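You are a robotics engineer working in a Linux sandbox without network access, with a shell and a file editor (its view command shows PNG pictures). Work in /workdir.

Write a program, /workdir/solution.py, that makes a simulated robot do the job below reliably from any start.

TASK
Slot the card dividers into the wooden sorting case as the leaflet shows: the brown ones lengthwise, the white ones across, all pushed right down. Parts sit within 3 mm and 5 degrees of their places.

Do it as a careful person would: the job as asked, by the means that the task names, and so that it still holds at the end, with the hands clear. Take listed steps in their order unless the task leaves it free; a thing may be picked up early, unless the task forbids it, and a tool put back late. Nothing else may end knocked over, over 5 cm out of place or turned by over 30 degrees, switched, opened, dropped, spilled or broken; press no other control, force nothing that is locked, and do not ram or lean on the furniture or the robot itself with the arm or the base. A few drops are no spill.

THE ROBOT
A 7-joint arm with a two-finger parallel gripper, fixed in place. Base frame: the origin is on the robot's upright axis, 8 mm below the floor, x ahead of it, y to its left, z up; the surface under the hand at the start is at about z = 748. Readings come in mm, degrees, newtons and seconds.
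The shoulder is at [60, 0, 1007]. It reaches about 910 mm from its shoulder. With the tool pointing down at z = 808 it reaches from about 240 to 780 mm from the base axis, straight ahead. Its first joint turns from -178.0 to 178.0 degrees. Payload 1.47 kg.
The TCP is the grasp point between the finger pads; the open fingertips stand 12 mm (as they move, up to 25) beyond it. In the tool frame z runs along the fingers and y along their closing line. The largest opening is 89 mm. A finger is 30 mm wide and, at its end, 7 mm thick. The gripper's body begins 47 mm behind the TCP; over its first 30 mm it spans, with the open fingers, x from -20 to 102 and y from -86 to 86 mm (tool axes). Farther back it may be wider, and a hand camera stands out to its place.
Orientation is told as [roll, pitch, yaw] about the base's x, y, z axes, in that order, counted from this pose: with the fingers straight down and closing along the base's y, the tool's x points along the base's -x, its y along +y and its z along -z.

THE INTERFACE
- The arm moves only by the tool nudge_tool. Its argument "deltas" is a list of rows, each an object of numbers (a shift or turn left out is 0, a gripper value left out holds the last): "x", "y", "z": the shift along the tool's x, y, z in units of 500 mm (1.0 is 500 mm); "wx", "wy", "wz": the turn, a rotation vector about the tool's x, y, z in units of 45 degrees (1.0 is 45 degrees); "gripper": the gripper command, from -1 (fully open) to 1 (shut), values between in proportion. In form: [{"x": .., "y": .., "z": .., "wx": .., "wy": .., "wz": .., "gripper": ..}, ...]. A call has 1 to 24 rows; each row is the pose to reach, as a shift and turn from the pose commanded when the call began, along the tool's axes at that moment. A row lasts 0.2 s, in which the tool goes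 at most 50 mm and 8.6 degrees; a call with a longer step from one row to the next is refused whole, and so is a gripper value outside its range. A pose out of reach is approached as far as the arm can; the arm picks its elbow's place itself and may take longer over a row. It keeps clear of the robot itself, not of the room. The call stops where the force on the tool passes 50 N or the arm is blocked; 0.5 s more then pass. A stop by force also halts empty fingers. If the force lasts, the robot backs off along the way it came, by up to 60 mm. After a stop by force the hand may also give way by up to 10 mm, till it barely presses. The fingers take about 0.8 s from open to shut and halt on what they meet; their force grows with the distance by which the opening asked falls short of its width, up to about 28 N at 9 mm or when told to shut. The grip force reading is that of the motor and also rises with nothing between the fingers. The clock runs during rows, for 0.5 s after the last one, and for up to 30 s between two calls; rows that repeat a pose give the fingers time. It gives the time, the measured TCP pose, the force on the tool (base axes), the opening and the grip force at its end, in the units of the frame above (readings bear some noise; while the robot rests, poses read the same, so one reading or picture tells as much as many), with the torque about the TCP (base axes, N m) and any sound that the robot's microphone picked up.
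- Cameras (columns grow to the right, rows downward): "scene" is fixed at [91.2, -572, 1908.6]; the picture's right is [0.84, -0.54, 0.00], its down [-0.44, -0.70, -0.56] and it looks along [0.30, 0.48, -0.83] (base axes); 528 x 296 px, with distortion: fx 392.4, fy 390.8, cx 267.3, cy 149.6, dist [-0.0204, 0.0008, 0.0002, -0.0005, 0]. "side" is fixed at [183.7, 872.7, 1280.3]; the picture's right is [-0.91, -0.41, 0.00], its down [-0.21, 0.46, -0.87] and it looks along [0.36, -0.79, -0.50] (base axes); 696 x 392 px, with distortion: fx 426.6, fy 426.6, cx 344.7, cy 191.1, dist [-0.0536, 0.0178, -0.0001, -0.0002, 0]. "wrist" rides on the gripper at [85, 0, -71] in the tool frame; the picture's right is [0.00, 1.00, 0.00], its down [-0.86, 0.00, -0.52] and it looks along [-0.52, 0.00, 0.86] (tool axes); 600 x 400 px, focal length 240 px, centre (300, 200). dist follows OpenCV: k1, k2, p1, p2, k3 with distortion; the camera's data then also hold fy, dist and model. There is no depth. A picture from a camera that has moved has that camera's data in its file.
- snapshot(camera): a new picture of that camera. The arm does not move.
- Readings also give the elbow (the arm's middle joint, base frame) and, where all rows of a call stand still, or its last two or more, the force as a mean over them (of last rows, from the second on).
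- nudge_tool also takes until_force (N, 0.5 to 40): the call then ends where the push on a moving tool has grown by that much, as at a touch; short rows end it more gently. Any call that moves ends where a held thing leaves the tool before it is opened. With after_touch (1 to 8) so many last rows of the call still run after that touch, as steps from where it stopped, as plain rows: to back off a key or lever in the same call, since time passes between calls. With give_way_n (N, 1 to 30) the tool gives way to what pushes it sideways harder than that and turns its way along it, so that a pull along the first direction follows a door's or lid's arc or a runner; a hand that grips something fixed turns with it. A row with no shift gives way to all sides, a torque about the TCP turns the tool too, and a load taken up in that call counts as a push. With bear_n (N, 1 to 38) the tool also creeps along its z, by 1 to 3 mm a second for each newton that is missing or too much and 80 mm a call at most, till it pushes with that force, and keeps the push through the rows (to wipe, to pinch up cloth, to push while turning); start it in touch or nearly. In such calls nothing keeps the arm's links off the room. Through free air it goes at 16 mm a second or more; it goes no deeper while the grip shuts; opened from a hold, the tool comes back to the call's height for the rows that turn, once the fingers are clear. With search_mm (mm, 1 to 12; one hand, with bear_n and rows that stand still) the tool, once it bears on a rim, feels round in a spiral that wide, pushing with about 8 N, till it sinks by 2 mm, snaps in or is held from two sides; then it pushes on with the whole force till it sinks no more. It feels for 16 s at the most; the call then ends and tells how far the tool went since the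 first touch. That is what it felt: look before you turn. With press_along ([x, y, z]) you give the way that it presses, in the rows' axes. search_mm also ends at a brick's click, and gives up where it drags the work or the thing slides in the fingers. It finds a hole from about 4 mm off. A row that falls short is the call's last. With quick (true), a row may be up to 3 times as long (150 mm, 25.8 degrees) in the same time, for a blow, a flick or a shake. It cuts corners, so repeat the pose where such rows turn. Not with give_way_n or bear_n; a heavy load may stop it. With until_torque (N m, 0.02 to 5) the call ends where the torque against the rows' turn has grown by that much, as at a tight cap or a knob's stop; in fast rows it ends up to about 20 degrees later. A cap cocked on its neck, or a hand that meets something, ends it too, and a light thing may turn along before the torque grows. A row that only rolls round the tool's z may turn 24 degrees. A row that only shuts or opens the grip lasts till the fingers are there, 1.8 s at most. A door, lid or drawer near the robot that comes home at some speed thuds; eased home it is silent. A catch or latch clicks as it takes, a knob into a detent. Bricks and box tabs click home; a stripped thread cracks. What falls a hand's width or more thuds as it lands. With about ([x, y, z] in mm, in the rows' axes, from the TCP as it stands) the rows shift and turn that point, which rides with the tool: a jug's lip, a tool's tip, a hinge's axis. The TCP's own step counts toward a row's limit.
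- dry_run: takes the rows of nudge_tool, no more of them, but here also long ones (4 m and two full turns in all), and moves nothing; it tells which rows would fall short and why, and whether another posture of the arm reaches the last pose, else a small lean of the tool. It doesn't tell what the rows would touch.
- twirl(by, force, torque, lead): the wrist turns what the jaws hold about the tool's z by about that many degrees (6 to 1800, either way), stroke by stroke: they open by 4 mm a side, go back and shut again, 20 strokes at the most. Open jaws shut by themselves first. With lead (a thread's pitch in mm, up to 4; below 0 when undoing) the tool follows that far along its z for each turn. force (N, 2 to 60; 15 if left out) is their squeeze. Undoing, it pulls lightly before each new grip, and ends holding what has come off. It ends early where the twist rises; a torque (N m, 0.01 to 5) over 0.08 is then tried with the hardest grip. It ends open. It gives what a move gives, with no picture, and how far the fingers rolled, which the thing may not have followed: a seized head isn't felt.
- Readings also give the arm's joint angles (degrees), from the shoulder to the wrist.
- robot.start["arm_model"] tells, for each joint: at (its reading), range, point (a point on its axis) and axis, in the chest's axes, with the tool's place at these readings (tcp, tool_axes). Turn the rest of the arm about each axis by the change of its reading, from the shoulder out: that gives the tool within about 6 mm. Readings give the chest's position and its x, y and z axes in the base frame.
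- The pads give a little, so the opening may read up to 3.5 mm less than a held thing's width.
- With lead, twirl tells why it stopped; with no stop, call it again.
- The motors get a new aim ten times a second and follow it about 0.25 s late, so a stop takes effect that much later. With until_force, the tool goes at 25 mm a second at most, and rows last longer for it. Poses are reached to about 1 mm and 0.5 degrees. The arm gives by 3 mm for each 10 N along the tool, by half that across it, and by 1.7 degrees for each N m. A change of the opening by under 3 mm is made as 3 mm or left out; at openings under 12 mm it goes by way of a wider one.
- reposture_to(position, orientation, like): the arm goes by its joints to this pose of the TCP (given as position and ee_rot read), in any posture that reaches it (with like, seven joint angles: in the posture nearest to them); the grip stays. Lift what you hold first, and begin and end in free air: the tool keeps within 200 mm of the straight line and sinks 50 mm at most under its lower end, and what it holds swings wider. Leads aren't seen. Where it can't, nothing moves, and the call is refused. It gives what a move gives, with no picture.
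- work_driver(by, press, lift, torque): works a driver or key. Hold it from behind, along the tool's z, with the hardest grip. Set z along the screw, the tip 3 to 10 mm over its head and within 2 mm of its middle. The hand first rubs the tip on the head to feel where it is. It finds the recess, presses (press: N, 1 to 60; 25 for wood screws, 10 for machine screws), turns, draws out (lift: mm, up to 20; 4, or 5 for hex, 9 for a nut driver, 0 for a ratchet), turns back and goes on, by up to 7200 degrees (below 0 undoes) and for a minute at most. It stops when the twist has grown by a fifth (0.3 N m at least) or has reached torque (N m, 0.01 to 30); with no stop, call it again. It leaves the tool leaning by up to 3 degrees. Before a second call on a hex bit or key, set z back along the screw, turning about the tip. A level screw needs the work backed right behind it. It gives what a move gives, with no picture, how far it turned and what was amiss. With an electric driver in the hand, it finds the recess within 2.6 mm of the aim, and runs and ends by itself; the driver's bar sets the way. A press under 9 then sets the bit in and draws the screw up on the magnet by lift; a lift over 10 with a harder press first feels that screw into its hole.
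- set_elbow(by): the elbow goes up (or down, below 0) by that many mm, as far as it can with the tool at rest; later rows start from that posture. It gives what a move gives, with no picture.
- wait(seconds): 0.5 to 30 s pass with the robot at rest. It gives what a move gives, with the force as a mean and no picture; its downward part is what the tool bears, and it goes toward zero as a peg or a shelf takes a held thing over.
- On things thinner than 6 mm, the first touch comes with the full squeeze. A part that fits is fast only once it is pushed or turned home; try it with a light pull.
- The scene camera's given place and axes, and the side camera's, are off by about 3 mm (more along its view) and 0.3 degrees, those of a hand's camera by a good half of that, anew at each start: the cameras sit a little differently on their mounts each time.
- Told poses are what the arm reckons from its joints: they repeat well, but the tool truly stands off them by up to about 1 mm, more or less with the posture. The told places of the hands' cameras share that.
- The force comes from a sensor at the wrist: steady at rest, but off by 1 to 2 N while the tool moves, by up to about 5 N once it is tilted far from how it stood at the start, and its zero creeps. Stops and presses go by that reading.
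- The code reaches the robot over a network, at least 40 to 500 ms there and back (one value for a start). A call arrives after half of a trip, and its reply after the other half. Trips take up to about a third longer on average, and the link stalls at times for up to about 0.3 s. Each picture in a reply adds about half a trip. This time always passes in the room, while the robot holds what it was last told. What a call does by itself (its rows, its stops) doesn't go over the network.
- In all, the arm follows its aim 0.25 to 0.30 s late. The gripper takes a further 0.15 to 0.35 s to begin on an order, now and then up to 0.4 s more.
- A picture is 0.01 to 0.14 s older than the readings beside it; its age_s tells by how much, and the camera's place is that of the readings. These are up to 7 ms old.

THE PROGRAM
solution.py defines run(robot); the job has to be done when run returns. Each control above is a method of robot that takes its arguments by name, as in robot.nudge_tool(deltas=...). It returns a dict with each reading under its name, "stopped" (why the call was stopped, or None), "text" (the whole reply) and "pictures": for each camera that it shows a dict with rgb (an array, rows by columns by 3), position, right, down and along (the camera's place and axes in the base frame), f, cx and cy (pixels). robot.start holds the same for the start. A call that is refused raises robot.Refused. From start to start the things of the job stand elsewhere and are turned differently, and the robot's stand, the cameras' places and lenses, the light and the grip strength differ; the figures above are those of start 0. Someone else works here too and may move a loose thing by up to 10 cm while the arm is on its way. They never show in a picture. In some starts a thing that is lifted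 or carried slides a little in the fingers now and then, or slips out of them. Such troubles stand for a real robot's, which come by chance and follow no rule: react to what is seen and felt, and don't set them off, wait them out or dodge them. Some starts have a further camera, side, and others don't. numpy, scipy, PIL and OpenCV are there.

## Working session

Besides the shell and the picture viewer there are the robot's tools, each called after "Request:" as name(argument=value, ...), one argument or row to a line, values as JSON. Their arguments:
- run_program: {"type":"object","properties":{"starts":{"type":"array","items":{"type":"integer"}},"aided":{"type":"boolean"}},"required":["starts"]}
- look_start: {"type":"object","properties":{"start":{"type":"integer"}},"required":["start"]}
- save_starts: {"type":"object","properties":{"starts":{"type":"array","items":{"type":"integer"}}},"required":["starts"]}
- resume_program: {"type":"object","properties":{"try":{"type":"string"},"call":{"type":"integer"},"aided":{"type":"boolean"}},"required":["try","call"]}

Start 0 reads:
time_s: 0.0
position: [448.0, 291.2, 1020.1]
ee_rot: [0.0, 0.0, 0.0]
force: [0.0, 0.0, 0.0]
wrist_torque: [0.0, 0.0, 0.0]
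finger_gap: 88.8
grasp_force: 0.1
joint angles: [33.7, 1.4, 3.2, 106.6, -0.1, 72.0, -143.0]
elbow: [108.0, 34.9, 1298.8]
chest position: [0.0, 0.1, 1007.0]
chest axes: [[1.0, -0.0003, 0.0], [0.0003, 1.0, 0.0], [0.0, 0.0, 1.0]]
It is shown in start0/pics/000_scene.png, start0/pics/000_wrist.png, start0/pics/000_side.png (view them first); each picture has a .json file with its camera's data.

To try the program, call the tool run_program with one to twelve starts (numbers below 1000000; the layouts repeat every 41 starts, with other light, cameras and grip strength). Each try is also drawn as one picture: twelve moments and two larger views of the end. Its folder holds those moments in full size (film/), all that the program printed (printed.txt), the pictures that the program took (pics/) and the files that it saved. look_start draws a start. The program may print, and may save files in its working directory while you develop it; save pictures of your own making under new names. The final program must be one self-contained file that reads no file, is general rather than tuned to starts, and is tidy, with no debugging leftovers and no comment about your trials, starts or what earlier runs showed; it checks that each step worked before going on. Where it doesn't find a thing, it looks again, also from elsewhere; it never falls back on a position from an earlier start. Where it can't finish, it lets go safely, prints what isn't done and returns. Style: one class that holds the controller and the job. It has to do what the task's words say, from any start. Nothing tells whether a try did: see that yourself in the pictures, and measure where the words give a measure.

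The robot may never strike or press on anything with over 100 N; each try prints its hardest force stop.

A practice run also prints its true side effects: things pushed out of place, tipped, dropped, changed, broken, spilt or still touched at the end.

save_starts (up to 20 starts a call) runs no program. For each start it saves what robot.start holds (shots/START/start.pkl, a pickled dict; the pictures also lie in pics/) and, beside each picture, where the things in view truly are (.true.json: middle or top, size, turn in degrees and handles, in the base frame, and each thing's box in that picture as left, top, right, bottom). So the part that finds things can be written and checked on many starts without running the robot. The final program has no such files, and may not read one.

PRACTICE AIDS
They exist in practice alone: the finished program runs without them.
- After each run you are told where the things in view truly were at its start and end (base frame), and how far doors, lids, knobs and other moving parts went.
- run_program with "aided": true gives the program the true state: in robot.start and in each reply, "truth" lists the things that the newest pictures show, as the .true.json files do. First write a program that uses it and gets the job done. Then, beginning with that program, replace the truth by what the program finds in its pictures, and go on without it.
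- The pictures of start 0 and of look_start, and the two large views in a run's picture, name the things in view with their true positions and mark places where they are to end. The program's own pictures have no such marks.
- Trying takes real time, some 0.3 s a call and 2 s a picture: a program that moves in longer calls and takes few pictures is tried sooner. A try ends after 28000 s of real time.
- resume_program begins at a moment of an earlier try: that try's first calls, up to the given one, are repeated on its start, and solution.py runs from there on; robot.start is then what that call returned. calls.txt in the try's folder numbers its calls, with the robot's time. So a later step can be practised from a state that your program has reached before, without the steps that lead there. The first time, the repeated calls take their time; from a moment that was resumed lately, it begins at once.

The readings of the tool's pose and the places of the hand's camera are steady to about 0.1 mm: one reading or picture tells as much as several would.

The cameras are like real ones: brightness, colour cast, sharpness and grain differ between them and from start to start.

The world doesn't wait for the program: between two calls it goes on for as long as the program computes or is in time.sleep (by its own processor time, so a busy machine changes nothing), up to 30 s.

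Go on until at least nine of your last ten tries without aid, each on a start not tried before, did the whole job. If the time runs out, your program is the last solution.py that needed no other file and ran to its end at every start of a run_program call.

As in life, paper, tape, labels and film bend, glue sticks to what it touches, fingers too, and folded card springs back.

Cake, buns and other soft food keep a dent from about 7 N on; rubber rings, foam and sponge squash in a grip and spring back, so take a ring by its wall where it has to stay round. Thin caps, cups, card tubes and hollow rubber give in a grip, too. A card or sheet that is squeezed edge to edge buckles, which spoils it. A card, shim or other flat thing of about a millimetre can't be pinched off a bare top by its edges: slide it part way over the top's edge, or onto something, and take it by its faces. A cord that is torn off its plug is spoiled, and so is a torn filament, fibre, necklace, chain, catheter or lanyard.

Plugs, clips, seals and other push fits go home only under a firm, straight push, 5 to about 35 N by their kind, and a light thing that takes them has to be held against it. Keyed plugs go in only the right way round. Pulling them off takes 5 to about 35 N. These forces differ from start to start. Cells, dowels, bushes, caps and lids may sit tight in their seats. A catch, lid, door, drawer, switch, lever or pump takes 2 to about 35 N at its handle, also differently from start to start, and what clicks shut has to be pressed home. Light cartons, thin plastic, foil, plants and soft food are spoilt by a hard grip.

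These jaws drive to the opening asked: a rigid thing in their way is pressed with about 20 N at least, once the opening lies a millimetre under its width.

```bash
cd /workdir; ls -laR . | head -50; cat start0/pics/*.json; nproc; free -g; python3 -V
```

```text
.:
total 16
drwxr-xr-x  4 agent agent 4096 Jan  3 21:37 .
drwxr-xr-x 22 root  root  4096 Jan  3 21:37 ..
drwxr-xr-x  2 agent agent 4096 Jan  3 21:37 pics
drwxr-xr-x  3 agent agent 4096 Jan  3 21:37 start0

./pics:
total 8
drwxr-xr-x 2 agent agent 4096 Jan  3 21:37 .
drwxr-xr-x 4 agent agent 4096 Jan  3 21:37 ..

./start0:
total 12
drwxr-xr-x 3 agent agent 4096 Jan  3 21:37 .
drwxr-xr-x 4 agent agent 4096 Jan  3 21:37 ..
drwxr-xr-x 2 agent agent 4096 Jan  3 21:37 pics

./start0/pics:
total 936
drwxr-xr-x 2 agent agent   4096 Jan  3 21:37 .
drwxr-xr-x 3 agent agent   4096 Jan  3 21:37 ..
-rw-r--r-- 1 agent agent    275 Jan  1  1970 000_scene.json
-rw-r--r-- 1 agent agent 224557 Jan  1  1970 000_scene.png
-rw-r--r-- 1 agent agent    273 Jan  1  1970 000_side.json
-rw-r--r-- 1 agent agent 418206 Jan  1  1970 000_side.png
-rw-r--r-- 1 agent agent    192 Jan  1  1970 000_wrist.json
-rw-r--r-- 1 agent agent 290509 Jan  1  1970 000_wrist.png
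{"position": [91.2, -572.0, 1908.6], "right": [0.8443, -0.5359, 0.0], "down": [-0.4426, -0.6972, -0.5639], "along": [0.3022, 0.4761, -0.8258], "f": 392.4, "cx": 267.3, "cy": 149.6, "fy": 390.8, "dist": [-0.0204, 0.0008, 0.0002, -0.0005, 0], "model": "radial", "age_s": 0.087}{"position": [183.7, 872.7, 1280.3], "right": [-0.9119, -0.4104, 0.0], "down": [-0.2052, 0.4559, -0.866], "along": [0.3554, -0.7897, -0.5], "f": 426.6, "cx": 344.7, "cy": 191.1, "fy": 426.6, "dist": [-0.0536, 0.0178, -0.0001, -0.0002, 0], "model": "radial", "age_s": 0.075}{"position": [361.9, 291.4, 1089.9], "right": [-0.0005, 1.0, -0.0003], "down": [0.8552, 0.0006, 0.5183], "along": [0.5183, -0.0, -0.8552], "f": 239.5, "cx": 300.0, "cy": 200.0, "age_s": 0.091}2
               total        used        free      shared  buff/cache   available
Mem:               3           0           3           0           0           3
Swap:              0           0           0
Python 3.13.15
```

View /workdir/start0/pics/000_scene.png

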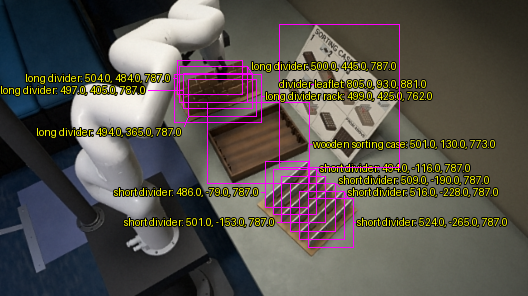

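View /workdir/start0/pics/000_wrist.png

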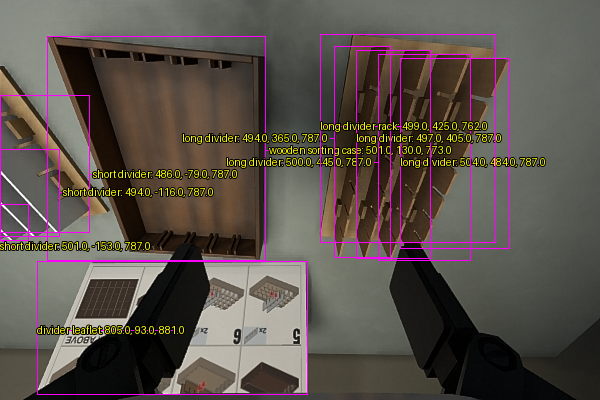

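View /workdir/start0/pics/000_side.png

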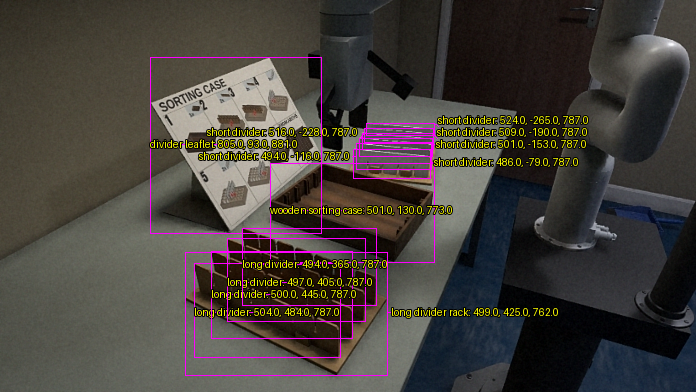

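Request:
save_starts(
  starts=[0,1,2,3,4,5,6,7,8,9,10,11,12,13,14,15,16,17,18,19],
)

```text
shots/0: start.pkl, pics/000_scene.true.json, pics/000_wrist.true.json, pics/000_side.true.json
shots/1: start.pkl, pics/000_scene.true.json, pics/000_wrist.true.json, pics/000_side.true.json
shots/2: start.pkl, pics/000_scene.true.json, pics/000_wrist.true.json, pics/000_side.true.json
shots/3: start.pkl, pics/000_scene.true.json, pics/000_wrist.true.json, pics/000_side.true.json
shots/4: start.pkl, pics/000_scene.true.json, pics/000_wrist.true.json, pics/000_side.true.json
shots/5: start.pkl, pics/000_scene.true.json, pics/000_wrist.true.json, pics/000_side.true.json
shots/6: start.pkl, pics/000_scene.true.json, pics/000_wrist.true.json, pics/000_side.true.json
shots/7: start.pkl, pics/000_scene.true.json, pics/000_wrist.true.json, pics/000_side.true.json
shots/8: start.pkl, pics/000_scene.true.json, pics/000_wrist.true.json, pics/000_side.true.json
shots/9: start.pkl, pics/000_scene.true.json, pics/000_wrist.true.json, pics/000_side.true.json
shots/10: start.pkl, pics/000_scene.true.json, pics/000_wrist.true.json, pics/000_side.true.json
shots/11: start.pkl, pics/000_scene.true.json, pics/000_wrist.true.json, pics/000_side.true.json
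shots/12: start.pkl, pics/000_scene.true.json, pics/000_wrist.true.json, pics/000_side.true.json
shots/13: start.pkl, pics/000_scene.true.json, pics/000_wrist.true.json, pics/000_side.true.json
shots/14: start.pkl, pics/000_scene.true.json, pics/000_wrist.true.json, pics/000_side.true.json
shots/15: start.pkl, pics/000_scene.true.json, pics/000_wrist.true.json, pics/000_side.true.json
shots/16: start.pkl, pics/000_scene.true.json, pics/000_wrist.true.json, pics/000_side.true.json
shots/17: start.pkl, pics/000_scene.true.json, pics/000_wrist.true.json, pics/000_side.true.json
shots/18: start.pkl, pics/000_scene.true.json, pics/000_wrist.true.json, pics/000_side.true.json
shots/19: start.pkl, pics/000_scene.true.json, pics/000_wrist.true.json, pics/000_side.true.json
```

```bash
cd /workdir; ls -R shots/0; cat shots/0/pics/000_scene.true.json; echo; cat shots/0/pics/000_wrist.true.json; python3 -c "
import pickle
d=pickle.load(open('shots/0/start.pkl','rb'))
for k,v in d.items():
    if k!='pictures': print(k,repr(v))
    else:
        for c,p in v.items(): print(c,{a:(b if a!='rgb' else b.shape) for a,b in p.items()})
"
```

```text
shots/0:
pics
start.pkl

shots/0/pics:
000_scene.json
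000_scene.png
000_scene.true.json
000_side.json
000_side.png
000_side.true.json
000_wrist.json
000_wrist.png
000_wrist.true.json
{"time_s": 0.0, "things": [{"name": "wooden sorting case", "centre": [501.0, 130.0, 773.0], "size": [294.0, 214.0, 50.0], "yaw": -5.0, "tilt": 0, "foot_top_z": [748.0, 798.0], "box": [207, 102, 309, 183]}, {"name": "long divider", "centre": [504.0, 484.0, 787.0], "size": [278.0, 3.0, 62.0], "yaw": -5.0, "tilt": 0, "foot_top_z": [756.0, 818.0], "box": [177, 60, 242, 94]}, {"name": "long divider", "centre": [500.0, 445.0, 787.0], "size": [278.0, 3.0, 62.0], "yaw": -5.0, "tilt": 0, "foot_top_z": [756.0, 818.0], "box": [179, 66, 247, 102]}, {"name": "long divider", "centre": [497.0, 405.0, 787.0], "size": [278.0, 3.0, 62.0], "yaw": -5.0, "tilt": 0, "foot_top_z": [756.0, 818.0], "box": [183, 73, 252, 108]}, {"name": "long divider", "centre": [494.0, 365.0, 787.0], "size": [278.0, 3.0, 62.0], "yaw": -5.0, "tilt": 0, "foot_top_z": [756.0, 818.0], "box": [188, 79, 256, 116]}, {"name": "short divider", "centre": [486.0, -79.0, 787.0], "size": [197.0, 3.0, 62.0], "yaw": 11.0, "tilt": 0, "foot_top_z": [756.0, 818.0], "box": [265, 161, 308, 207]}, {"name": "short divider", "centre": [494.0, -116.0, 787.0], "size": [197.0, 3.0, 62.0], "yaw": 11.0, "tilt": 0, "foot_top_z": [756.0, 818.0], "box": [273, 169, 316, 214]}, {"name": "short divider", "centre": [501.0, -153.0, 787.0], "size": [197.0, 3.0, 62.0], "yaw": 11.0, "tilt": 0, "foot_top_z": [756.0, 818.0], "box": [281, 176, 325, 222]}, {"name": "short divider", "centre": [509.0, -190.0, 787.0], "size": [197.0, 3.0, 62.0], "yaw": 11.0, "tilt": 0, "foot_top_z": [756.0, 818.0], "box": [290, 183, 335, 231]}, {"name": "short divider", "centre": [516.0, -228.0, 787.0], "size": [197.0, 3.0, 62.0], "yaw": 11.0, "tilt":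 0, "foot_top_z": [756.0, 818.0], "box": [299, 191, 344, 239]}, {"name": "short divider", "centre": [524.0, -265.0, 787.0], "size": [197.0, 3.0, 62.0], "yaw": 11.0, "tilt": 0, "foot_top_z": [756.0, 818.0], "box": [308, 198, 353, 247]}, {"name": "long divider rack", "centre": [499.0, 425.0, 762.0], "size": [170.0, 300.0, 28.0], "yaw": -95.0, "tilt": 0, "foot_top_z": [748.0, 776.0], "box": [174, 74, 261, 122]}, {"name": "divider leaflet", "centre": [805.0, 93.0, 881.0], "size": [420.0, 193.0, 265.0], "yaw": -90.0, "tilt": 0, "foot_top_z": [748.0, 1013.0], "box": [279, 24, 399, 167]}]}
{"time_s": 0.0, "things": [{"name": "wooden sorting case", "centre": [501.0, 130.0, 773.0], "size": [294.0, 214.0, 50.0], "yaw": -5.0, "tilt": 0, "foot_top_z": [748.0, 798.0], "box": [47, 36, 265, 260]}, {"name": "long divider", "centre": [504.0, 484.0, 787.0], "size": [278.0, 3.0, 62.0], "yaw": -5.0, "tilt": 0, "foot_top_z": [756.0, 818.0], "box": [400, 58, 509, 248]}, {"name": "long divider", "centre": [500.0, 445.0, 787.0], "size": [278.0, 3.0, 62.0], "yaw": -5.0, "tilt": 0, "foot_top_z": [756.0, 818.0], "box": [378, 54, 470, 260]}, {"name": "long divider", "centre": [497.0, 405.0, 787.0], "size": [278.0, 3.0, 62.0], "yaw": -5.0, "tilt": 0, "foot_top_z": [756.0, 818.0], "box": [356, 50, 430, 258]}, {"name": "long divider", "centre": [494.0, 365.0, 787.0], "size": [278.0, 3.0, 62.0], "yaw": -5.0, "tilt": 0, "foot_top_z": [756.0, 818.0], "box": [334, 46, 390, 257]}, {"name": "short divider", "centre": [486.0, -79.0, 787.0], "size": [197.0, 3.0, 62.0], "yaw": 11.0, "tilt": 0, "foot_top_z": [756.0, 818.0], "box": [0, 95, 89, 232]}, {"name": "short divider", "centre": [494.0, -116.0, 787.0], "size": [197.0, 3.0, 62.0], "yaw": 11.0, "tilt": 0, "foot_top_z": [756.0, 818.0], "box": [0, 149, 59, 236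]}, {"name": "short divider", "centre": [501.0, -153.0, 787.0], "size": [197.0, 3.0, 62.0], "yaw": 11.0, "tilt": 0, "foot_top_z": [756.0, 818.0], "box": [0, 204, 28, 240]}, {"name": "short divider", "centre": [509.0, -190.0, 787.0], "size": [197.0, 3.0, 62.0], "yaw": 11.0, "tilt": 0, "foot_top_z": [756.0, 818.0]}, {"name": "short divider", "centre": [516.0, -228.0, 787.0], "size": [197.0, 3.0, 62.0], "yaw": 11.0, "tilt": 0, "foot_top_z": [756.0, 818.0]}, {"name": "short divider", "centre": [524.0, -265.0, 787.0], "size": [197.0, 3.0, 62.0], "yaw": 11.0, "tilt": 0, "foot_top_z": [756.0, 818.0]}, {"name": "long divider rack", "centre": [499.0, 425.0, 762.0], "size": [170.0, 300.0, 28.0], "yaw": -95.0, "tilt": 0, "foot_top_z": [748.0, 776.0], "box": [320, 34, 495, 242]}, {"name": "divider leaflet", "centre": [805.0, 93.0, 881.0], "size": [420.0, 193.0, 265.0], "yaw": -90.0, "tilt": 0, "foot_top_z": [748.0, 1013.0], "box": [37, 261, 307, 394]}]}stopped None
text 'time_s: 0.0\nposition: [448.0, 291.2, 1020.1]\nee_rot: [0.0, 0.0, 0.0]\nforce: [0.0, 0.0, 0.0]\nwrist_torque: [0.0, 0.0, 0.0]\nfinger_gap: 88.8\ngrasp_force: 0.1\njoint angles: [33.7, 1.4, 3.2, 106.6, -0.1, 72.0, -143.0]\nelbow: [108.0, 34.9, 1298.8]\nchest position: [0.0, 0.1, 1007.0]\nchest axes: [[1.0, -0.0003, 0.0], [0.0003, 1.0, 0.0], [0.0, 0.0, 1.0]]'
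time_s 0.0
position [448.0, 291.2, 1020.1]
ee_rot [0.0, 0.0, 0.0]
force [0.0, 0.0, 0.0]
wrist_torque [0.0, 0.0, 0.0]
finger_gap 88.8
grasp_force 0.1
joint angles [33.7, 1.4, 3.2, 106.6, -0.1, 72.0, -143.0]
elbow [108.0, 34.9, 1298.8]
chest position [0.0, 0.1, 1007.0]
chest axes [[1.0, -0.0003, 0.0], [0.0003, 1.0, 0.0], [0.0, 0.0, 1.0]]
scene {'position': array([  91.2, -572. , 1908.6]), 'right': array([ 0.8443, -0.5359,  0.    ]), 'down': array([-0.4426, -0.6972, -0.5639]), 'along': array([ 0.3022,  0.4761, -0.8258]), 'f': 392.4, 'cx': 267.3, 'cy': 149.6, 'fy': 390.8, 'dist': array([-0.0204,  0.0008,  0.0002, -0.0005,  0.    ]), 'model': 'radial', 'age_s': 0.087, 'rgb': (296, 528, 3)}
wrist {'position': array([ 361.9,  291.4, 1089.9]), 'right': array([-5.e-04,  1.e+00, -3.e-04]), 'down': array([8.552e-01, 6.000e-04, 5.183e-01]), 'along': array([ 0.5183, -0.    , -0.8552]), 'f': 239.5, 'cx': 300.0, 'cy': 200.0, 'age_s': 0.091, 'rgb': (400, 600, 3)}
side {'position': array([ 183.7,  872.7, 1280.3]), 'right': array([-0.9119, -0.4104,  0.    ]), 'down': array([-0.2052,  0.4559, -0.866 ]), 'along': array([ 0.3554, -0.7897, -0.5   ]), 'f': 426.6, 'cx': 344.7, 'cy': 191.1, 'fy': 426.6, 'dist': array([-0.0536,  0.0178, -0.0001, -0.0002,  0.    ]), 'model': 'radial', 'age_s': 0.075, 'rgb': (392, 696, 3)}
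arm_model {'at': [33.73, 1.35, 3.24, 106.62, -0.13, 72.04, -142.98], 'range': [[-175.0, 175.0], [-116.0, 118.0], [-175.0, 175.0], [-3.0, 181.0], [-175.0, 175.0], [-95.0, 178.0], [-175.0, 175.0]], 'point': [[60.0, 0.0, 0.0], [60.0, 0.0, 0.0], [65.8, 3.8, 292.9], [107.7, 35.4, 291.7], [387.0, 245.8, 259.7], [387.0, 245.8, 259.7], [447.8, 291.5, 162.7]], 'axis': [[0.0, 0.0, 1.0], [-0.5553, 0.8316, 0.0], [0.0196, 0.0131, 0.9997], [-0.6015, 0.7989, 0.0013], [0.7597, 0.5725, -0.3085], [-0.602, 0.7985, -0.0008], [0.0003, -0.0007, -1.0]], 'slides': [False, False, False, False, False, False, False], 'tcp': [447.8, 291.4, 12.9], 'tool_axes': [[-1.0, 0.0001, -0.0003], [0.0001, 1.0, -0.0007], [0.0003, -0.0007, -1.0]]}
```

Request:
save_starts(
  starts=[20,21,22,23,24,25,26,27,28,29,30,31,32,33,34,35,36,37,38,39],
)

```text
shots/20: start.pkl, pics/000_scene.true.json, pics/000_wrist.true.json, pics/000_side.true.json
shots/21: start.pkl, pics/000_scene.true.json, pics/000_wrist.true.json, pics/000_side.true.json
shots/22: start.pkl, pics/000_scene.true.json, pics/000_wrist.true.json, pics/000_side.true.json
shots/23: start.pkl, pics/000_scene.true.json, pics/000_wrist.true.json, pics/000_side.true.json
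shots/24: start.pkl, pics/000_scene.true.json, pics/000_wrist.true.json, pics/000_side.true.json
shots/25: start.pkl, pics/000_scene.true.json, pics/000_wrist.true.json, pics/000_side.true.json
shots/26: start.pkl, pics/000_scene.true.json, pics/000_wrist.true.json, pics/000_side.true.json
shots/27: start.pkl, pics/000_scene.true.json, pics/000_wrist.true.json, pics/000_side.true.json
shots/28: start.pkl, pics/000_scene.true.json, pics/000_wrist.true.json, pics/000_side.true.json
shots/29: start.pkl, pics/000_scene.true.json, pics/000_wrist.true.json, pics/000_side.true.json
shots/30: start.pkl, pics/000_scene.true.json, pics/000_wrist.true.json, pics/000_side.true.json
shots/31: start.pkl, pics/000_scene.true.json, pics/000_wrist.true.json, pics/000_side.true.json
shots/32: start.pkl, pics/000_scene.true.json, pics/000_wrist.true.json, pics/000_side.true.json
shots/33: start.pkl, pics/000_scene.true.json, pics/000_wrist.true.json, pics/000_side.true.json
shots/34: start.pkl, pics/000_scene.true.json, pics/000_wrist.true.json, pics/000_side.true.json
shots/35: start.pkl, pics/000_scene.true.json, pics/000_wrist.true.json, pics/000_side.true.json
shots/36: start.pkl, pics/000_scene.true.json, pics/000_wrist.true.json, pics/000_side.true.json
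shots/37: start.pkl, pics/000_scene.true.json, pics/000_wrist.true.json, pics/000_side.true.json
shots/38: start.pkl, pics/000_scene.true.json, pics/000_wrist.true.json, pics/000_side.true.json
shots/39: start.pkl, pics/000_scene.true.json, pics/000_wrist.true.json, pics/000_side.true.json
```

```bash
cd /workdir; cat > summ.py <<'E'
import json,glob,pickle
for s in range(40):
    T={}
    for f in glob.glob(f'shots/{s}/pics/*.true.json'):
        for t in json.load(open(f))['things']:
            T[(t['name'],tuple(t['centre']))]=t
    d=pickle.load(open(f'shots/{s}/start.pkl','rb'))
    print(s,d['position'],d['ee_rot'],d['chest position'],[ (c,d[c]['rgb'].shape[:2],round(d[c]['f'])) for c in('scene','wrist','side') if c in d], d['scene']['position'])
    seen={}
    for (n,c),t in T.items():
        seen.setdefault(n,[]).append(t)
    for n,l in seen.items():
        import numpy as np
        print('    ',n,len(l),np.mean([t['centre'] for t in l],0).round(),l[0]['size'],l[0]['yaw'],l[0]['foot_top_z'])
E
python3 summ.py > summ.txt; head -120 summ.txt
```

```text
Traceback (most recent call last):
  File "/workdir/summ.py", line 8, in <module>
    print(s,d['position'],d['ee_rot'],d['chest position'],[ (c,d[c]['rgb'].shape[:2],round(d[c]['f'])) for c in('scene','wrist','side') if c in d], d['scene']['position'])
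                                                                                                                                                    ~^^^^^^^^^
KeyError: 'scene'
```

```bash
cd /workdir; sed -i "s/d\[c\]/d['pictures'][c]/g; s/if c in d\]/if c in d['pictures']]/; s/d\['scene'\]/d['pictures']['scene']/" summ.py; python3 summ.py > summ.txt; head -90 summ.txt
```

```text
0 [448.0, 291.2, 1020.1] [0.0, 0.0, 0.0] [0.0, 0.1, 1007.0] [('scene', (296, 528), 392), ('wrist', (400, 600), 240), ('side', (392, 696), 427)] [  91.2 -572.  1908.6]
     wooden sorting case 1 [501. 130. 773.] [294.0, 214.0, 50.0] -5.0 [748.0, 798.0]
     long divider 4 [499. 425. 787.] [278.0, 3.0, 62.0] -5.0 [756.0, 818.0]
     short divider 6 [ 505. -172.  787.] [197.0, 3.0, 62.0] 11.0 [756.0, 818.0]
     long divider rack 1 [499. 425. 762.] [170.0, 300.0, 28.0] -95.0 [748.0, 776.0]
     divider leaflet 1 [805.  93. 881.] [420.0, 193.0, 265.0] -90.0 [748.0, 1013.0]
1 [276.7, 306.3, 1060.8] [0.0, 0.0, 0.0] [0.2, -0.1, 1006.9] [('scene', (296, 528), 392), ('wrist', (400, 600), 240), ('side', (392, 696), 508)] [-728.7  363.1 1576.6]
     wooden sorting case 1 [349. 438. 766.] [294.0, 214.0, 50.0] -38.0 [741.0, 791.0]
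     long divider 4 [123. 612. 780.] [278.0, 3.0, 62.0] 45.0 [749.0, 811.0]
     short divider 6 [572. 206. 780.] [197.0, 3.0, 62.0] 47.0 [749.0, 811.0]
     short divider rack 1 [571. 206. 755.] [240.0, 220.0, 28.0] -43.0 [741.0, 769.0]
2 [-27.0, 468.0, 1035.4] [0.0, -0.1, 0.0] [0.0, 0.0, 1007.0] [('scene', (296, 528), 335), ('wrist', (400, 600), 240), ('side', (392, 696), 508)] [ 300.7 -183.8 1609.9]
     wooden sorting case 1 [269. 493. 769.] [294.0, 214.0, 50.0] -54.0 [744.0, 794.0]
     long divider 4 [ 65. 679. 783.] [278.0, 3.0, 62.0] 38.0 [752.0, 814.0]
     short divider 6 [477. 240. 783.] [197.0, 3.0, 62.0] 59.0 [752.0, 814.0]
     long divider rack 1 [ 65. 679. 758.] [170.0, 300.0, 28.0] -52.0 [744.0, 772.0]
3 [205.2, 421.7, 1079.4] [0.0, 0.0, 0.0] [0.1, 0.0, 1007.1] [('scene', (296, 528), 321), ('wrist', (400, 600), 240), ('side', (392, 696), 492)] [ 145.4  602.7 1678.1]
     wooden sorting case 1 [602. 264. 768.] [294.0, 214.0, 50.0] -74.0 [743.0, 793.0]
     long divider 4 [533. 555. 782.] [278.0, 3.0, 62.0] -3.0 [751.0, 813.0]
     short divider 6 [629. -40. 782.] [197.0, 3.0, 62.0] 13.0 [751.0, 813.0]
4 [423.1, 326.0, 1070.0] [0.0, 0.0, 0.0] [-0.2, -0.0, 1007.1] [('scene', (296, 528), 343), ('wrist', (400, 600), 240), ('side', (392, 696), 443)] [ 262.8 -309.1 1607.8]
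     wooden sorting case 1 [536. 288. 765.] [294.0, 214.0, 50.0] -177.0 [740.0, 790.0]
     long divider 4 [437. 516. 779.] [278.0, 3.0, 62.0] 9.0 [748.0, 810.0]
     short divider 6 [550. -44. 779.] [197.0, 3.0, 62.0] 17.0 [748.0, 810.0]
     long divider rack 1 [437. 516. 754.] [170.0, 300.0, 28.0] -81.0 [740.0, 768.0]
5 [172.9, 404.8, 1092.2] [0.1, 0.0, 0.1] [0.1, 0.0, 1007.1] [('scene', (296, 528), 392), ('wrist', (400, 600), 240), ('side', (392, 696), 483)] [ 642.  -367.7 1845. ]
     wooden sorting case 1 [465. 452. 765.] [294.0, 214.0, 50.0] -138.0 [740.0, 790.0]
     long divider 4 [292. 684. 779.] [278.0, 3.0, 62.0] 51.0 [748.0, 810.0]
     short divider 6 [645. 226. 779.] [197.0, 3.0, 62.0] 37.0 [748.0, 810.0]
6 [426.5, -179.5, 1050.7] [0.0, 0.0, 0.0] [-0.0, -0.0, 1007.1] [('scene', (296, 528), 305), ('wrist', (400, 600), 240), ('side', (392, 696), 478)] [ -20.5  783.6 1461.7]
     wooden sorting case 1 [439. 241. 761.] [294.0, 214.0, 50.0] -82.0 [736.0, 786.0]
     long divider 4 [377. 525. 775.] [278.0, 3.0, 62.0] -4.0 [744.0, 806.0]
     short divider 6 [489. -67. 775.] [197.0, 3.0, 62.0] 14.0 [744.0, 806.0]
     short divider rack 1 [489. -67. 750.] [240.0, 220.0, 28.0] -76.0 [736.0, 764.0]
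7 [426.5, 291.8, 1053.9] [0.0, 0.1, -0.1] [-0.0, 0.1, 1007.1] [('scene', (296, 528), 303), ('wrist', (400, 600), 240), ('side', (392, 696), 466)] [-307.6  555.7 1602.1]
     wooden sorting case 1 [267. 572. 762.] [294.0, 214.0, 50.0] -115.0 [737.0, 787.0]
     long divider 4 [ 28. 740. 776.] [278.0, 3.0, 62.0] 38.0 [745.0, 807.0]
     short divider 6 [544. 429. 776.] [197.0, 3.0, 62.0] 60.0 [745.0, 807.0]
     short divider rack 1 [544. 429. 751.] [240.0, 220.0, 28.0] -30.0 [737.0, 765.0]
8 [449.0, 286.9, 995.3] [0.0, 0.0, 0.0] [0.2, 0.1, 1007.2] [('scene', (296, 528), 392), ('wrist', (400, 600), 240), ('side', (392, 696), 483)] [-606.9  463.9 1645.5]
     wooden sorting case 1 [378. 388. 763.] [294.0, 214.0, 50.0] 20.0 [738.0, 788.0]
     long divider 4 [219. 609. 777.] [278.0, 3.0, 62.0] 48.0 [746.0, 808.0]
     short divider 6 [606. 184. 777.] [197.0, 3.0, 62.0] 30.0 [746.0, 808.0]
     short divider rack 1 [606. 184. 752.] [240.0, 220.0, 28.0] -60.0 [738.0, 766.0]
     divider leaflet 1 [655. 559. 871.] [420.0, 193.0, 265.0] -44.0 [738.0, 1003.0]
9 [401.4, 230.1, 1083.9] [0.1, 0.2, -0.2] [-0.1, -0.1, 1007.0] [('scene', (296, 528), 304), ('wrist', (400, 600), 240), ('side', (392, 696), 508)] [-301.1  533.  1554.9]
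     wooden sorting case 1 [358. 397. 757.] [294.0, 214.0, 50.0] -41.0 [732.0, 782.0]
     long divider 4 [129. 600. 771.] [278.0, 3.0, 62.0] 54.0 [740.0, 802.0]
     short divider 6 [526. 146. 771.] [197.0, 3.0, 62.0] 44.0 [740.0, 802.0]
     short divider rack 1 [527. 147. 746.] [240.0, 220.0, 28.0] -46.0 [732.0, 760.0]
     divider leaflet 1 [620. 509. 865.] [420.0, 193.0, 265.0] -52.0 [732.0, 998.0]
10 [440.7, -140.6, 1018.6] [0.0, 0.0, 0.0] [-0.0, 0.0, 1006.9] [('scene', (296, 528), 289), ('wrist', (400, 600), 240), ('side', (392, 696), 508)] [ 336.9  716.8 1533.5]
     wooden sorting case 1 [431. 106. 773.] [294.0, 214.0, 50.0] 173.0 [748.0, 798.0]
     long divider 4 [524. 357. 787.] [278.0, 3.0, 62.0] -7.0 [756.0, 818.0]
     short divider 6 [ 398. -179.  787.] [197.0, 3.0, 62.0] -11.0 [756.0, 818.0]
     short divider rack 1 [ 398. -179.  762.] [240.0, 220.0, 28.0] -101.0 [748.0, 776.0]
11 [328.1, 358.1, 1054.9] [0.0, 0.1, -0.1] [-0.1, -0.1, 1007.1] [('scene', (296, 528), 321), ('wrist', (400, 600), 240), ('side', (392, 696), 508)] [ 653.  -207.9 1402.3]
     wooden sorting case 1 [320. 470. 757.] [294.0, 214.0, 50.0] -58.0 [732.0, 782.0]
     long divider 4 [155. 690. 771.] [278.0, 3.0, 62.0] 39.0 [740.0, 802.0]
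     short divider 6 [480. 224. 771.] [197.0, 3.0, 62.0] 37.0 [740.0, 802.0]
     short divider rack 1 [480. 224. 746.] [240.0, 220.0, 28.0] -53.0 [732.0, 760.0]
12 [446.2, -124.3, 1039.6] [-0.1, 0.0, 0.1] [-0.0, -0.1, 1007.0] [('scene', (296, 528), 324), ('wrist', (400, 600), 240), ('side', (392, 696), 508)] [ 180.9  735.4 1441.4]
     wooden sorting case 1 [460.  51. 768.] [294.0, 214.0, 50.0] -83.0 [743.0, 793.0]
     long divider 4 [461. 339. 782.] [278.0, 3.0, 62.0] 5.0 [751.0, 813.0]
     short divider 6 [ 488. -248.  782.] [197.0, 3.0, 62.0] -2.0 [751.0, 813.0]
     short divider rack 1 [ 489. -248.  757.] [240.0, 220.0, 28.0] -92.0 [743.0, 771.0]
     divider leaflet 1 [788. -29. 876.] [420.0, 193.0, 265.0] -102.0 [743.0, 1008.0]
13 [524.8, -97.6, 994.7] [0.1, 0.0, 0.0] [-0.1, -0.0, 1007.1] [('scene', (296, 528), 310), ('wrist', (400, 600), 240), ('side', (392, 696), 508)] [ 105.   563.6 1652.8]
     wooden sorting case 1 [549. 284. 771.] [294.0, 214.0, 50.0] -158.0 [746.0, 796.0]
     long divider 4 [492. 558. 785.] [278.0, 3.0, 62.0] 26.0 [754.0, 816.0]
     short divider 6 [603. -36. 785.] [197.0, 3.0, 62.0] 13.0 [754.0, 816.0]
     short divider rack 1 [603. -36. 760.] [240.0, 220.0, 28.0] -77.0 [746.0, 774.0]
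14 [272.3, 428.7, 997.7] [0.0, 0.0, 0.0] [0.1, 0.1, 1007.1] [('scene', (296, 528), 277), ('wrist', (400, 600), 240), ('side', (392, 696), 508)] [ 569.1 -450.2 1563.2]
     wooden sorting case 1 [494. 251. 762.] [294.0, 214.0, 50.0] 20.0 [737.0, 787.0]
     long divider 4 [484. 552. 776.] [278.0, 3.0, 62.0] -15.0 [745.0, 807.0]
     short divider 6 [532. -65. 776.] [197.0, 3.0, 62.0] -11.0 [745.0, 807.0]
     long divider rack 1 [484. 552. 751.] [170.0, 300.0, 28.0] -105.0 [737.0, 765.0]
15 [429.5, -30.9, 1087.0] [-0.1, 0.0, 0.1] [0.0, -0.0, 1006.8] [('scene', (296, 528), 317), ('wrist', (400, 600), 240), ('side', (392, 696), 499)] [ -14.9  416.3 1597.2]
     wooden sorting case 1 [482. 334. 772.] [294.0, 214.0, 50.0] 38.0 [747.0, 797.0]
     long divider 4 [367. 529. 786.] [278.0, 3.0, 62.0] 32.0 [755.0, 817.0]
     short divider 6 [680.  74. 786.] [197.0, 3.0, 62.0] 20.0 [755.0, 817.0]
     short divider rack 1 [680.  74. 761.] [240.0, 220.0, 28.0] -70.0 [747.0, 775.0]
16 [383.5, 140.5, 1084.8] [-0.1, 0.1, -0.2] [0.2, -0.0, 1007.0] [('scene', (296, 528), 303), ('wrist', (400, 600), 240), ('side', (392, 696), 508)] [-134.4  991.4 1410.2]
     wooden sorting case 1 [384. 484. 774.] [294.0, 214.0, 50.0] -151.0 [749.0, 799.0]
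     long divider 4 [220. 695. 788.] [278.0, 3.0, 62.0] 24.0 [757.0, 819.0]
     short divider 6 [509. 229. 788.] [197.0, 3.0, 62.0] 36.0 [757.0, 819.0]
     short divider rack 1 [509. 229. 763.] [240.0, 220.0, 28.0] -54.0 [749.0, 777.0]
17 [301.5, 389.3, 1008.4] [0.0, 0.0, 0.0] [-0.1, -0.0, 1006.8] [('scene', (296, 528), 312), ('wrist', (400, 600), 240), ('side', (392, 696), 463)] [ 153.9 -400.7 1502.4]
     wooden sorting case 1 [502. 223. 774.] [294.0, 214.0, 50.0] -160.0 [749.0, 799.0]
     long divider 4 [444. 524. 788.] [278.0, 3.0, 62.0] 16.0 [757.0, 819.0]
```

```bash
cd /workdir; cat > summ2.py <<'E'
import json,glob,pickle,numpy as np
for s in range(40):
    T={}
    for f in glob.glob(f'shots/{s}/pics/*.true.json'):
        for t in json.load(open(f))['things']:
            T[(t['name'],tuple(t['centre']))]=t
    seen={}
    for (n,c),t in T.items():
        seen.setdefault(n,[]).append(t)
    o=f'{s:2d}'
    for n in ('wooden sorting case','long divider','short divider'):
        l=seen.get(n,[])
        c=np.mean([t['centre'] for t in l],0)
        rr=[np.hypot(*t['centre'][:2]) for t in l]
        az=np.degrees(np.arctan2(c[1],c[0]))
        o+=f" | n{len(l)} r{min(rr):.0f}-{max(rr):.0f} az{az:4.0f} rel{(l[0]['yaw']-az+90)%180-90:4.0f} {l[0]['size'][0]:.0f}"
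    print(o, seen['wooden sorting case'][0]['foot_top_z'][0], [n for n in seen if 'divider' not in n and 'case' not in n])
E
python3 summ2.py
cat > mont.py <<'E'
import sys,cv2,numpy as np
def mont(files,out,cols,scale=1):
    ims=[cv2.imread(f) if isinstance(f,str) else f for f in files]
    h=max(i.shape[0] for i in ims);w=max(i.shape[1] for i in ims)
    rows=(len(ims)+cols-1)//cols
    M=np.zeros((rows*h,cols*w,3),np.uint8)
    for k,i in enumerate(ims): M[k//cols*h:k//cols*h+i.shape[0],k%cols*w:k%cols*w+i.shape[1]]=i
    if scale!=1: M=cv2.resize(M,None,fx=scale,fy=scale,interpolation=cv2.INTER_CUBIC if scale>1 else cv2.INTER_AREA)
    cv2.imwrite(out,M)
if __name__=='__main__':
    mont(sys.argv[4:],sys.argv[1],int(sys.argv[2]),float(sys.argv[3]))
E
python3 mont.py m1.png 3 1 shots/{0..11}/pics/000_scene.png; python3 mont.py m2.png 3 1 shots/{0..8}/pics/000_wrist.png
```

```text
 0 | n1 r518-518 az  15 rel -20 294 | n4 r614-699 az  40 rel -45 278 | n6 r492-587 az -19 rel  30 197 748.0 []
 1 | n1 r560-560 az  51 rel -89 294 | n4 r593-660 az  79 rel -34 278 | n6 r570-656 az  20 rel  27 197 741.0 []
 2 | n1 r562-562 az  61 rel  65 294 | n4 r640-727 az  85 rel -47 278 | n6 r491-590 az  27 rel  32 197 744.0 []
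 3 | n1 r657-657 az  24 rel  82 294 | n4 r725-816 az  46 rel -49 278 | n6 r610-663 az  -4 rel  17 197 743.0 []
 4 | n1 r608-608 az  28 rel -25 294 | n4 r639-717 az  50 rel -41 278 | n6 r525-593 az  -5 rel  22 197 740.0 []
 5 | n1 r648-648 az  44 rel  -2 294 | n4 r730-761 az  67 rel -16 278 | n6 r660-719 az  19 rel  18 197 740.0 []
 6 | n1 r501-501 az  29 rel  69 294 | n4 r597-698 az  54 rel -58 278 | n6 r467-536 az  -8 rel  22 197 736.0 []
 7 | n1 r631-631 az  65 rel   0 294 | n4 r695-787 az  88 rel -50 278 | n6 r663-733 az  38 rel  22 197 737.0 []
 8 | n1 r542-542 az  46 rel -26 294 | n4 r627-672 az  70 rel -22 278 | n6 r619-661 az  17 rel  13 197 738.0 []
 9 | n1 r535-535 az  48 rel -89 294 | n4 r592-640 az  78 rel -24 278 | n6 r507-598 az  16 rel  28 197 732.0 []
10 | n1 r444-444 az  14 rel -21 294 | n4 r596-675 az  34 rel -41 278 | n6 r426-468 az -24 rel  13 197 748.0 []
11 | n1 r569-569 az  56 rel  66 294 | n4 r672-746 az  77 rel -38 278 | n6 r519-557 az  25 rel  12 197 732.0 []
12 | n1 r463-463 az   6 rel -89 294 | n4 r544-606 az  36 rel -31 278 | n6 r514-595 az -27 rel  25 197 743.0 []
13 | n1 r618-618 az  27 rel  -5 294 | n4 r723-769 az  49 rel -23 278 | n6 r585-638 az  -3 rel  16 197 746.0 []
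14 | n1 r554-554 az  27 rel  -7 294 | n4 r680-788 az  49 rel -64 278 | n6 r535-551 az  -7 rel  -4 197 737.0 []
15 | n1 r586-586 az  35 rel   3 294 | n4 r623-670 az  55 rel -23 278 | n6 r668-711 az   6 rel  14 197 747.0 []
16 | n1 r618-618 az  52 rel -23 294 | n4 r685-775 az  72 rel -48 278 | n6 r546-585 az  24 rel  12 197 749.0 []
17 | n1 r549-549 az  24 rel  -4 294 | n4 r655-722 az  50 rel -34 278 | n6 r546-567 az  -6 rel   6 197 749.0 []
18 | n1 r663-663 az  56 rel  66 294 | n4 r713-780 az  77 rel -35 278 | n6 r655-673 az  28 rel   5 197 748.0 []
19 | n1 r474-474 az  58 rel  77 294 | n4 r590-676 az  85 rel -46 278 | n6 r528-583 az  23 rel  17 197 740.0 []
20 | n1 r454-454 az  13 rel -37 294 | n4 r559-644 az  42 rel -44 278 | n6 r530-587 az -22 rel  18 197 746.0 []
21 | n1 r551-551 az  64 rel  88 294 | n4 r617-677 az  88 rel -30 278 | n6 r538-620 az  31 rel  26 197 737.0 []
22 | n1 r525-525 az  20 rel  -3 294 | n4 r594-661 az  48 rel -35 278 | n6 r503-608 az -11 rel  34 197 746.0 []
23 | n1 r453-453 az  20 rel -36 294 | n4 r554-644 az  46 rel -48 278 | n6 r462-568 az -18 rel  34 197 746.0 []
24 | n1 r509-509 az  23 rel -48 294 | n4 r635-712 az  45 rel -40 278 | n6 r469-508 az -15 rel  12 197 734.0 []
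25 | n1 r476-476 az  45 rel  -8 294 | n4 r576-642 az  69 rel -34 278 | n6 r534-624 az   9 rel  28 197 742.0 []
26 | n1 r604-604 az  50 rel  80 294 | n4 r645-707 az  77 rel -32 278 | n6 r555-617 az  21 rel  20 197 738.0 []
27 | n1 r558-558 az  55 rel   0 294 | n4 r621-687 az  78 rel -33 278 | n6 r573-652 az  22 rel  25 197 737.0 []
28 | n1 r524-524 az  18 rel  82 294 | n4 r605-647 az  45 rel -21 278 | n6 r527-650 az -15 rel  41 197 747.0 []
29 | n1 r544-544 az  51 rel  85 294 | n4 r646-730 az  75 rel -44 278 | n6 r496-554 az  18 rel  18 197 742.0 []
30 | n1 r565-565 az  55 rel -89 294 | n4 r652-687 az  80 rel -17 278 | n6 r590-685 az  24 rel  30 197 747.0 []
31 | n1 r623-623 az  34 rel -88 294 | n4 r675-711 az  61 rel -18 278 | n6 r685-756 az   9 rel  22 197 746.0 []
32 | n1 r610-610 az  62 rel -10 294 | n4 r686-732 az  84 rel -23 278 | n6 r673-745 az  34 rel  22 197 741.0 []
33 | n1 r598-598 az  49 rel  -6 294 | n4 r675-763 az  73 rel -47 278 | n6 r666-712 az  22 rel  14 197 746.0 []
34 | n1 r612-612 az  50 rel  16 294 | n4 r668-719 az  72 rel -25 278 | n6 r683-728 az  24 rel  13 197 739.0 []
35 | n1 r599-599 az  50 rel  -1 294 | n4 r693-770 az  70 rel -40 278 | n6 r572-665 az  18 rel  30 197 738.0 []
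36 | n1 r596-596 az  48 rel  76 294 | n4 r683-733 az  71 rel -24 278 | n6 r620-671 az  19 rel  16 197 745.0 []
37 | n1 r577-577 az  58 rel  72 294 | n4 r649-751 az  83 rel -58 278 | n6 r503-552 az  27 rel  16 197 737.0 []
38 | n1 r589-589 az  40 rel  83 294 | n4 r674-726 az  63 rel -26 278 | n6 r639-735 az  14 rel  30 197 737.0 []
39 | n1 r630-630 az  25 rel -22 294 | n4 r698-750 az  46 rel -26 278 | n6 r597-627 az  -8 rel  -9 197 735.0 []
```

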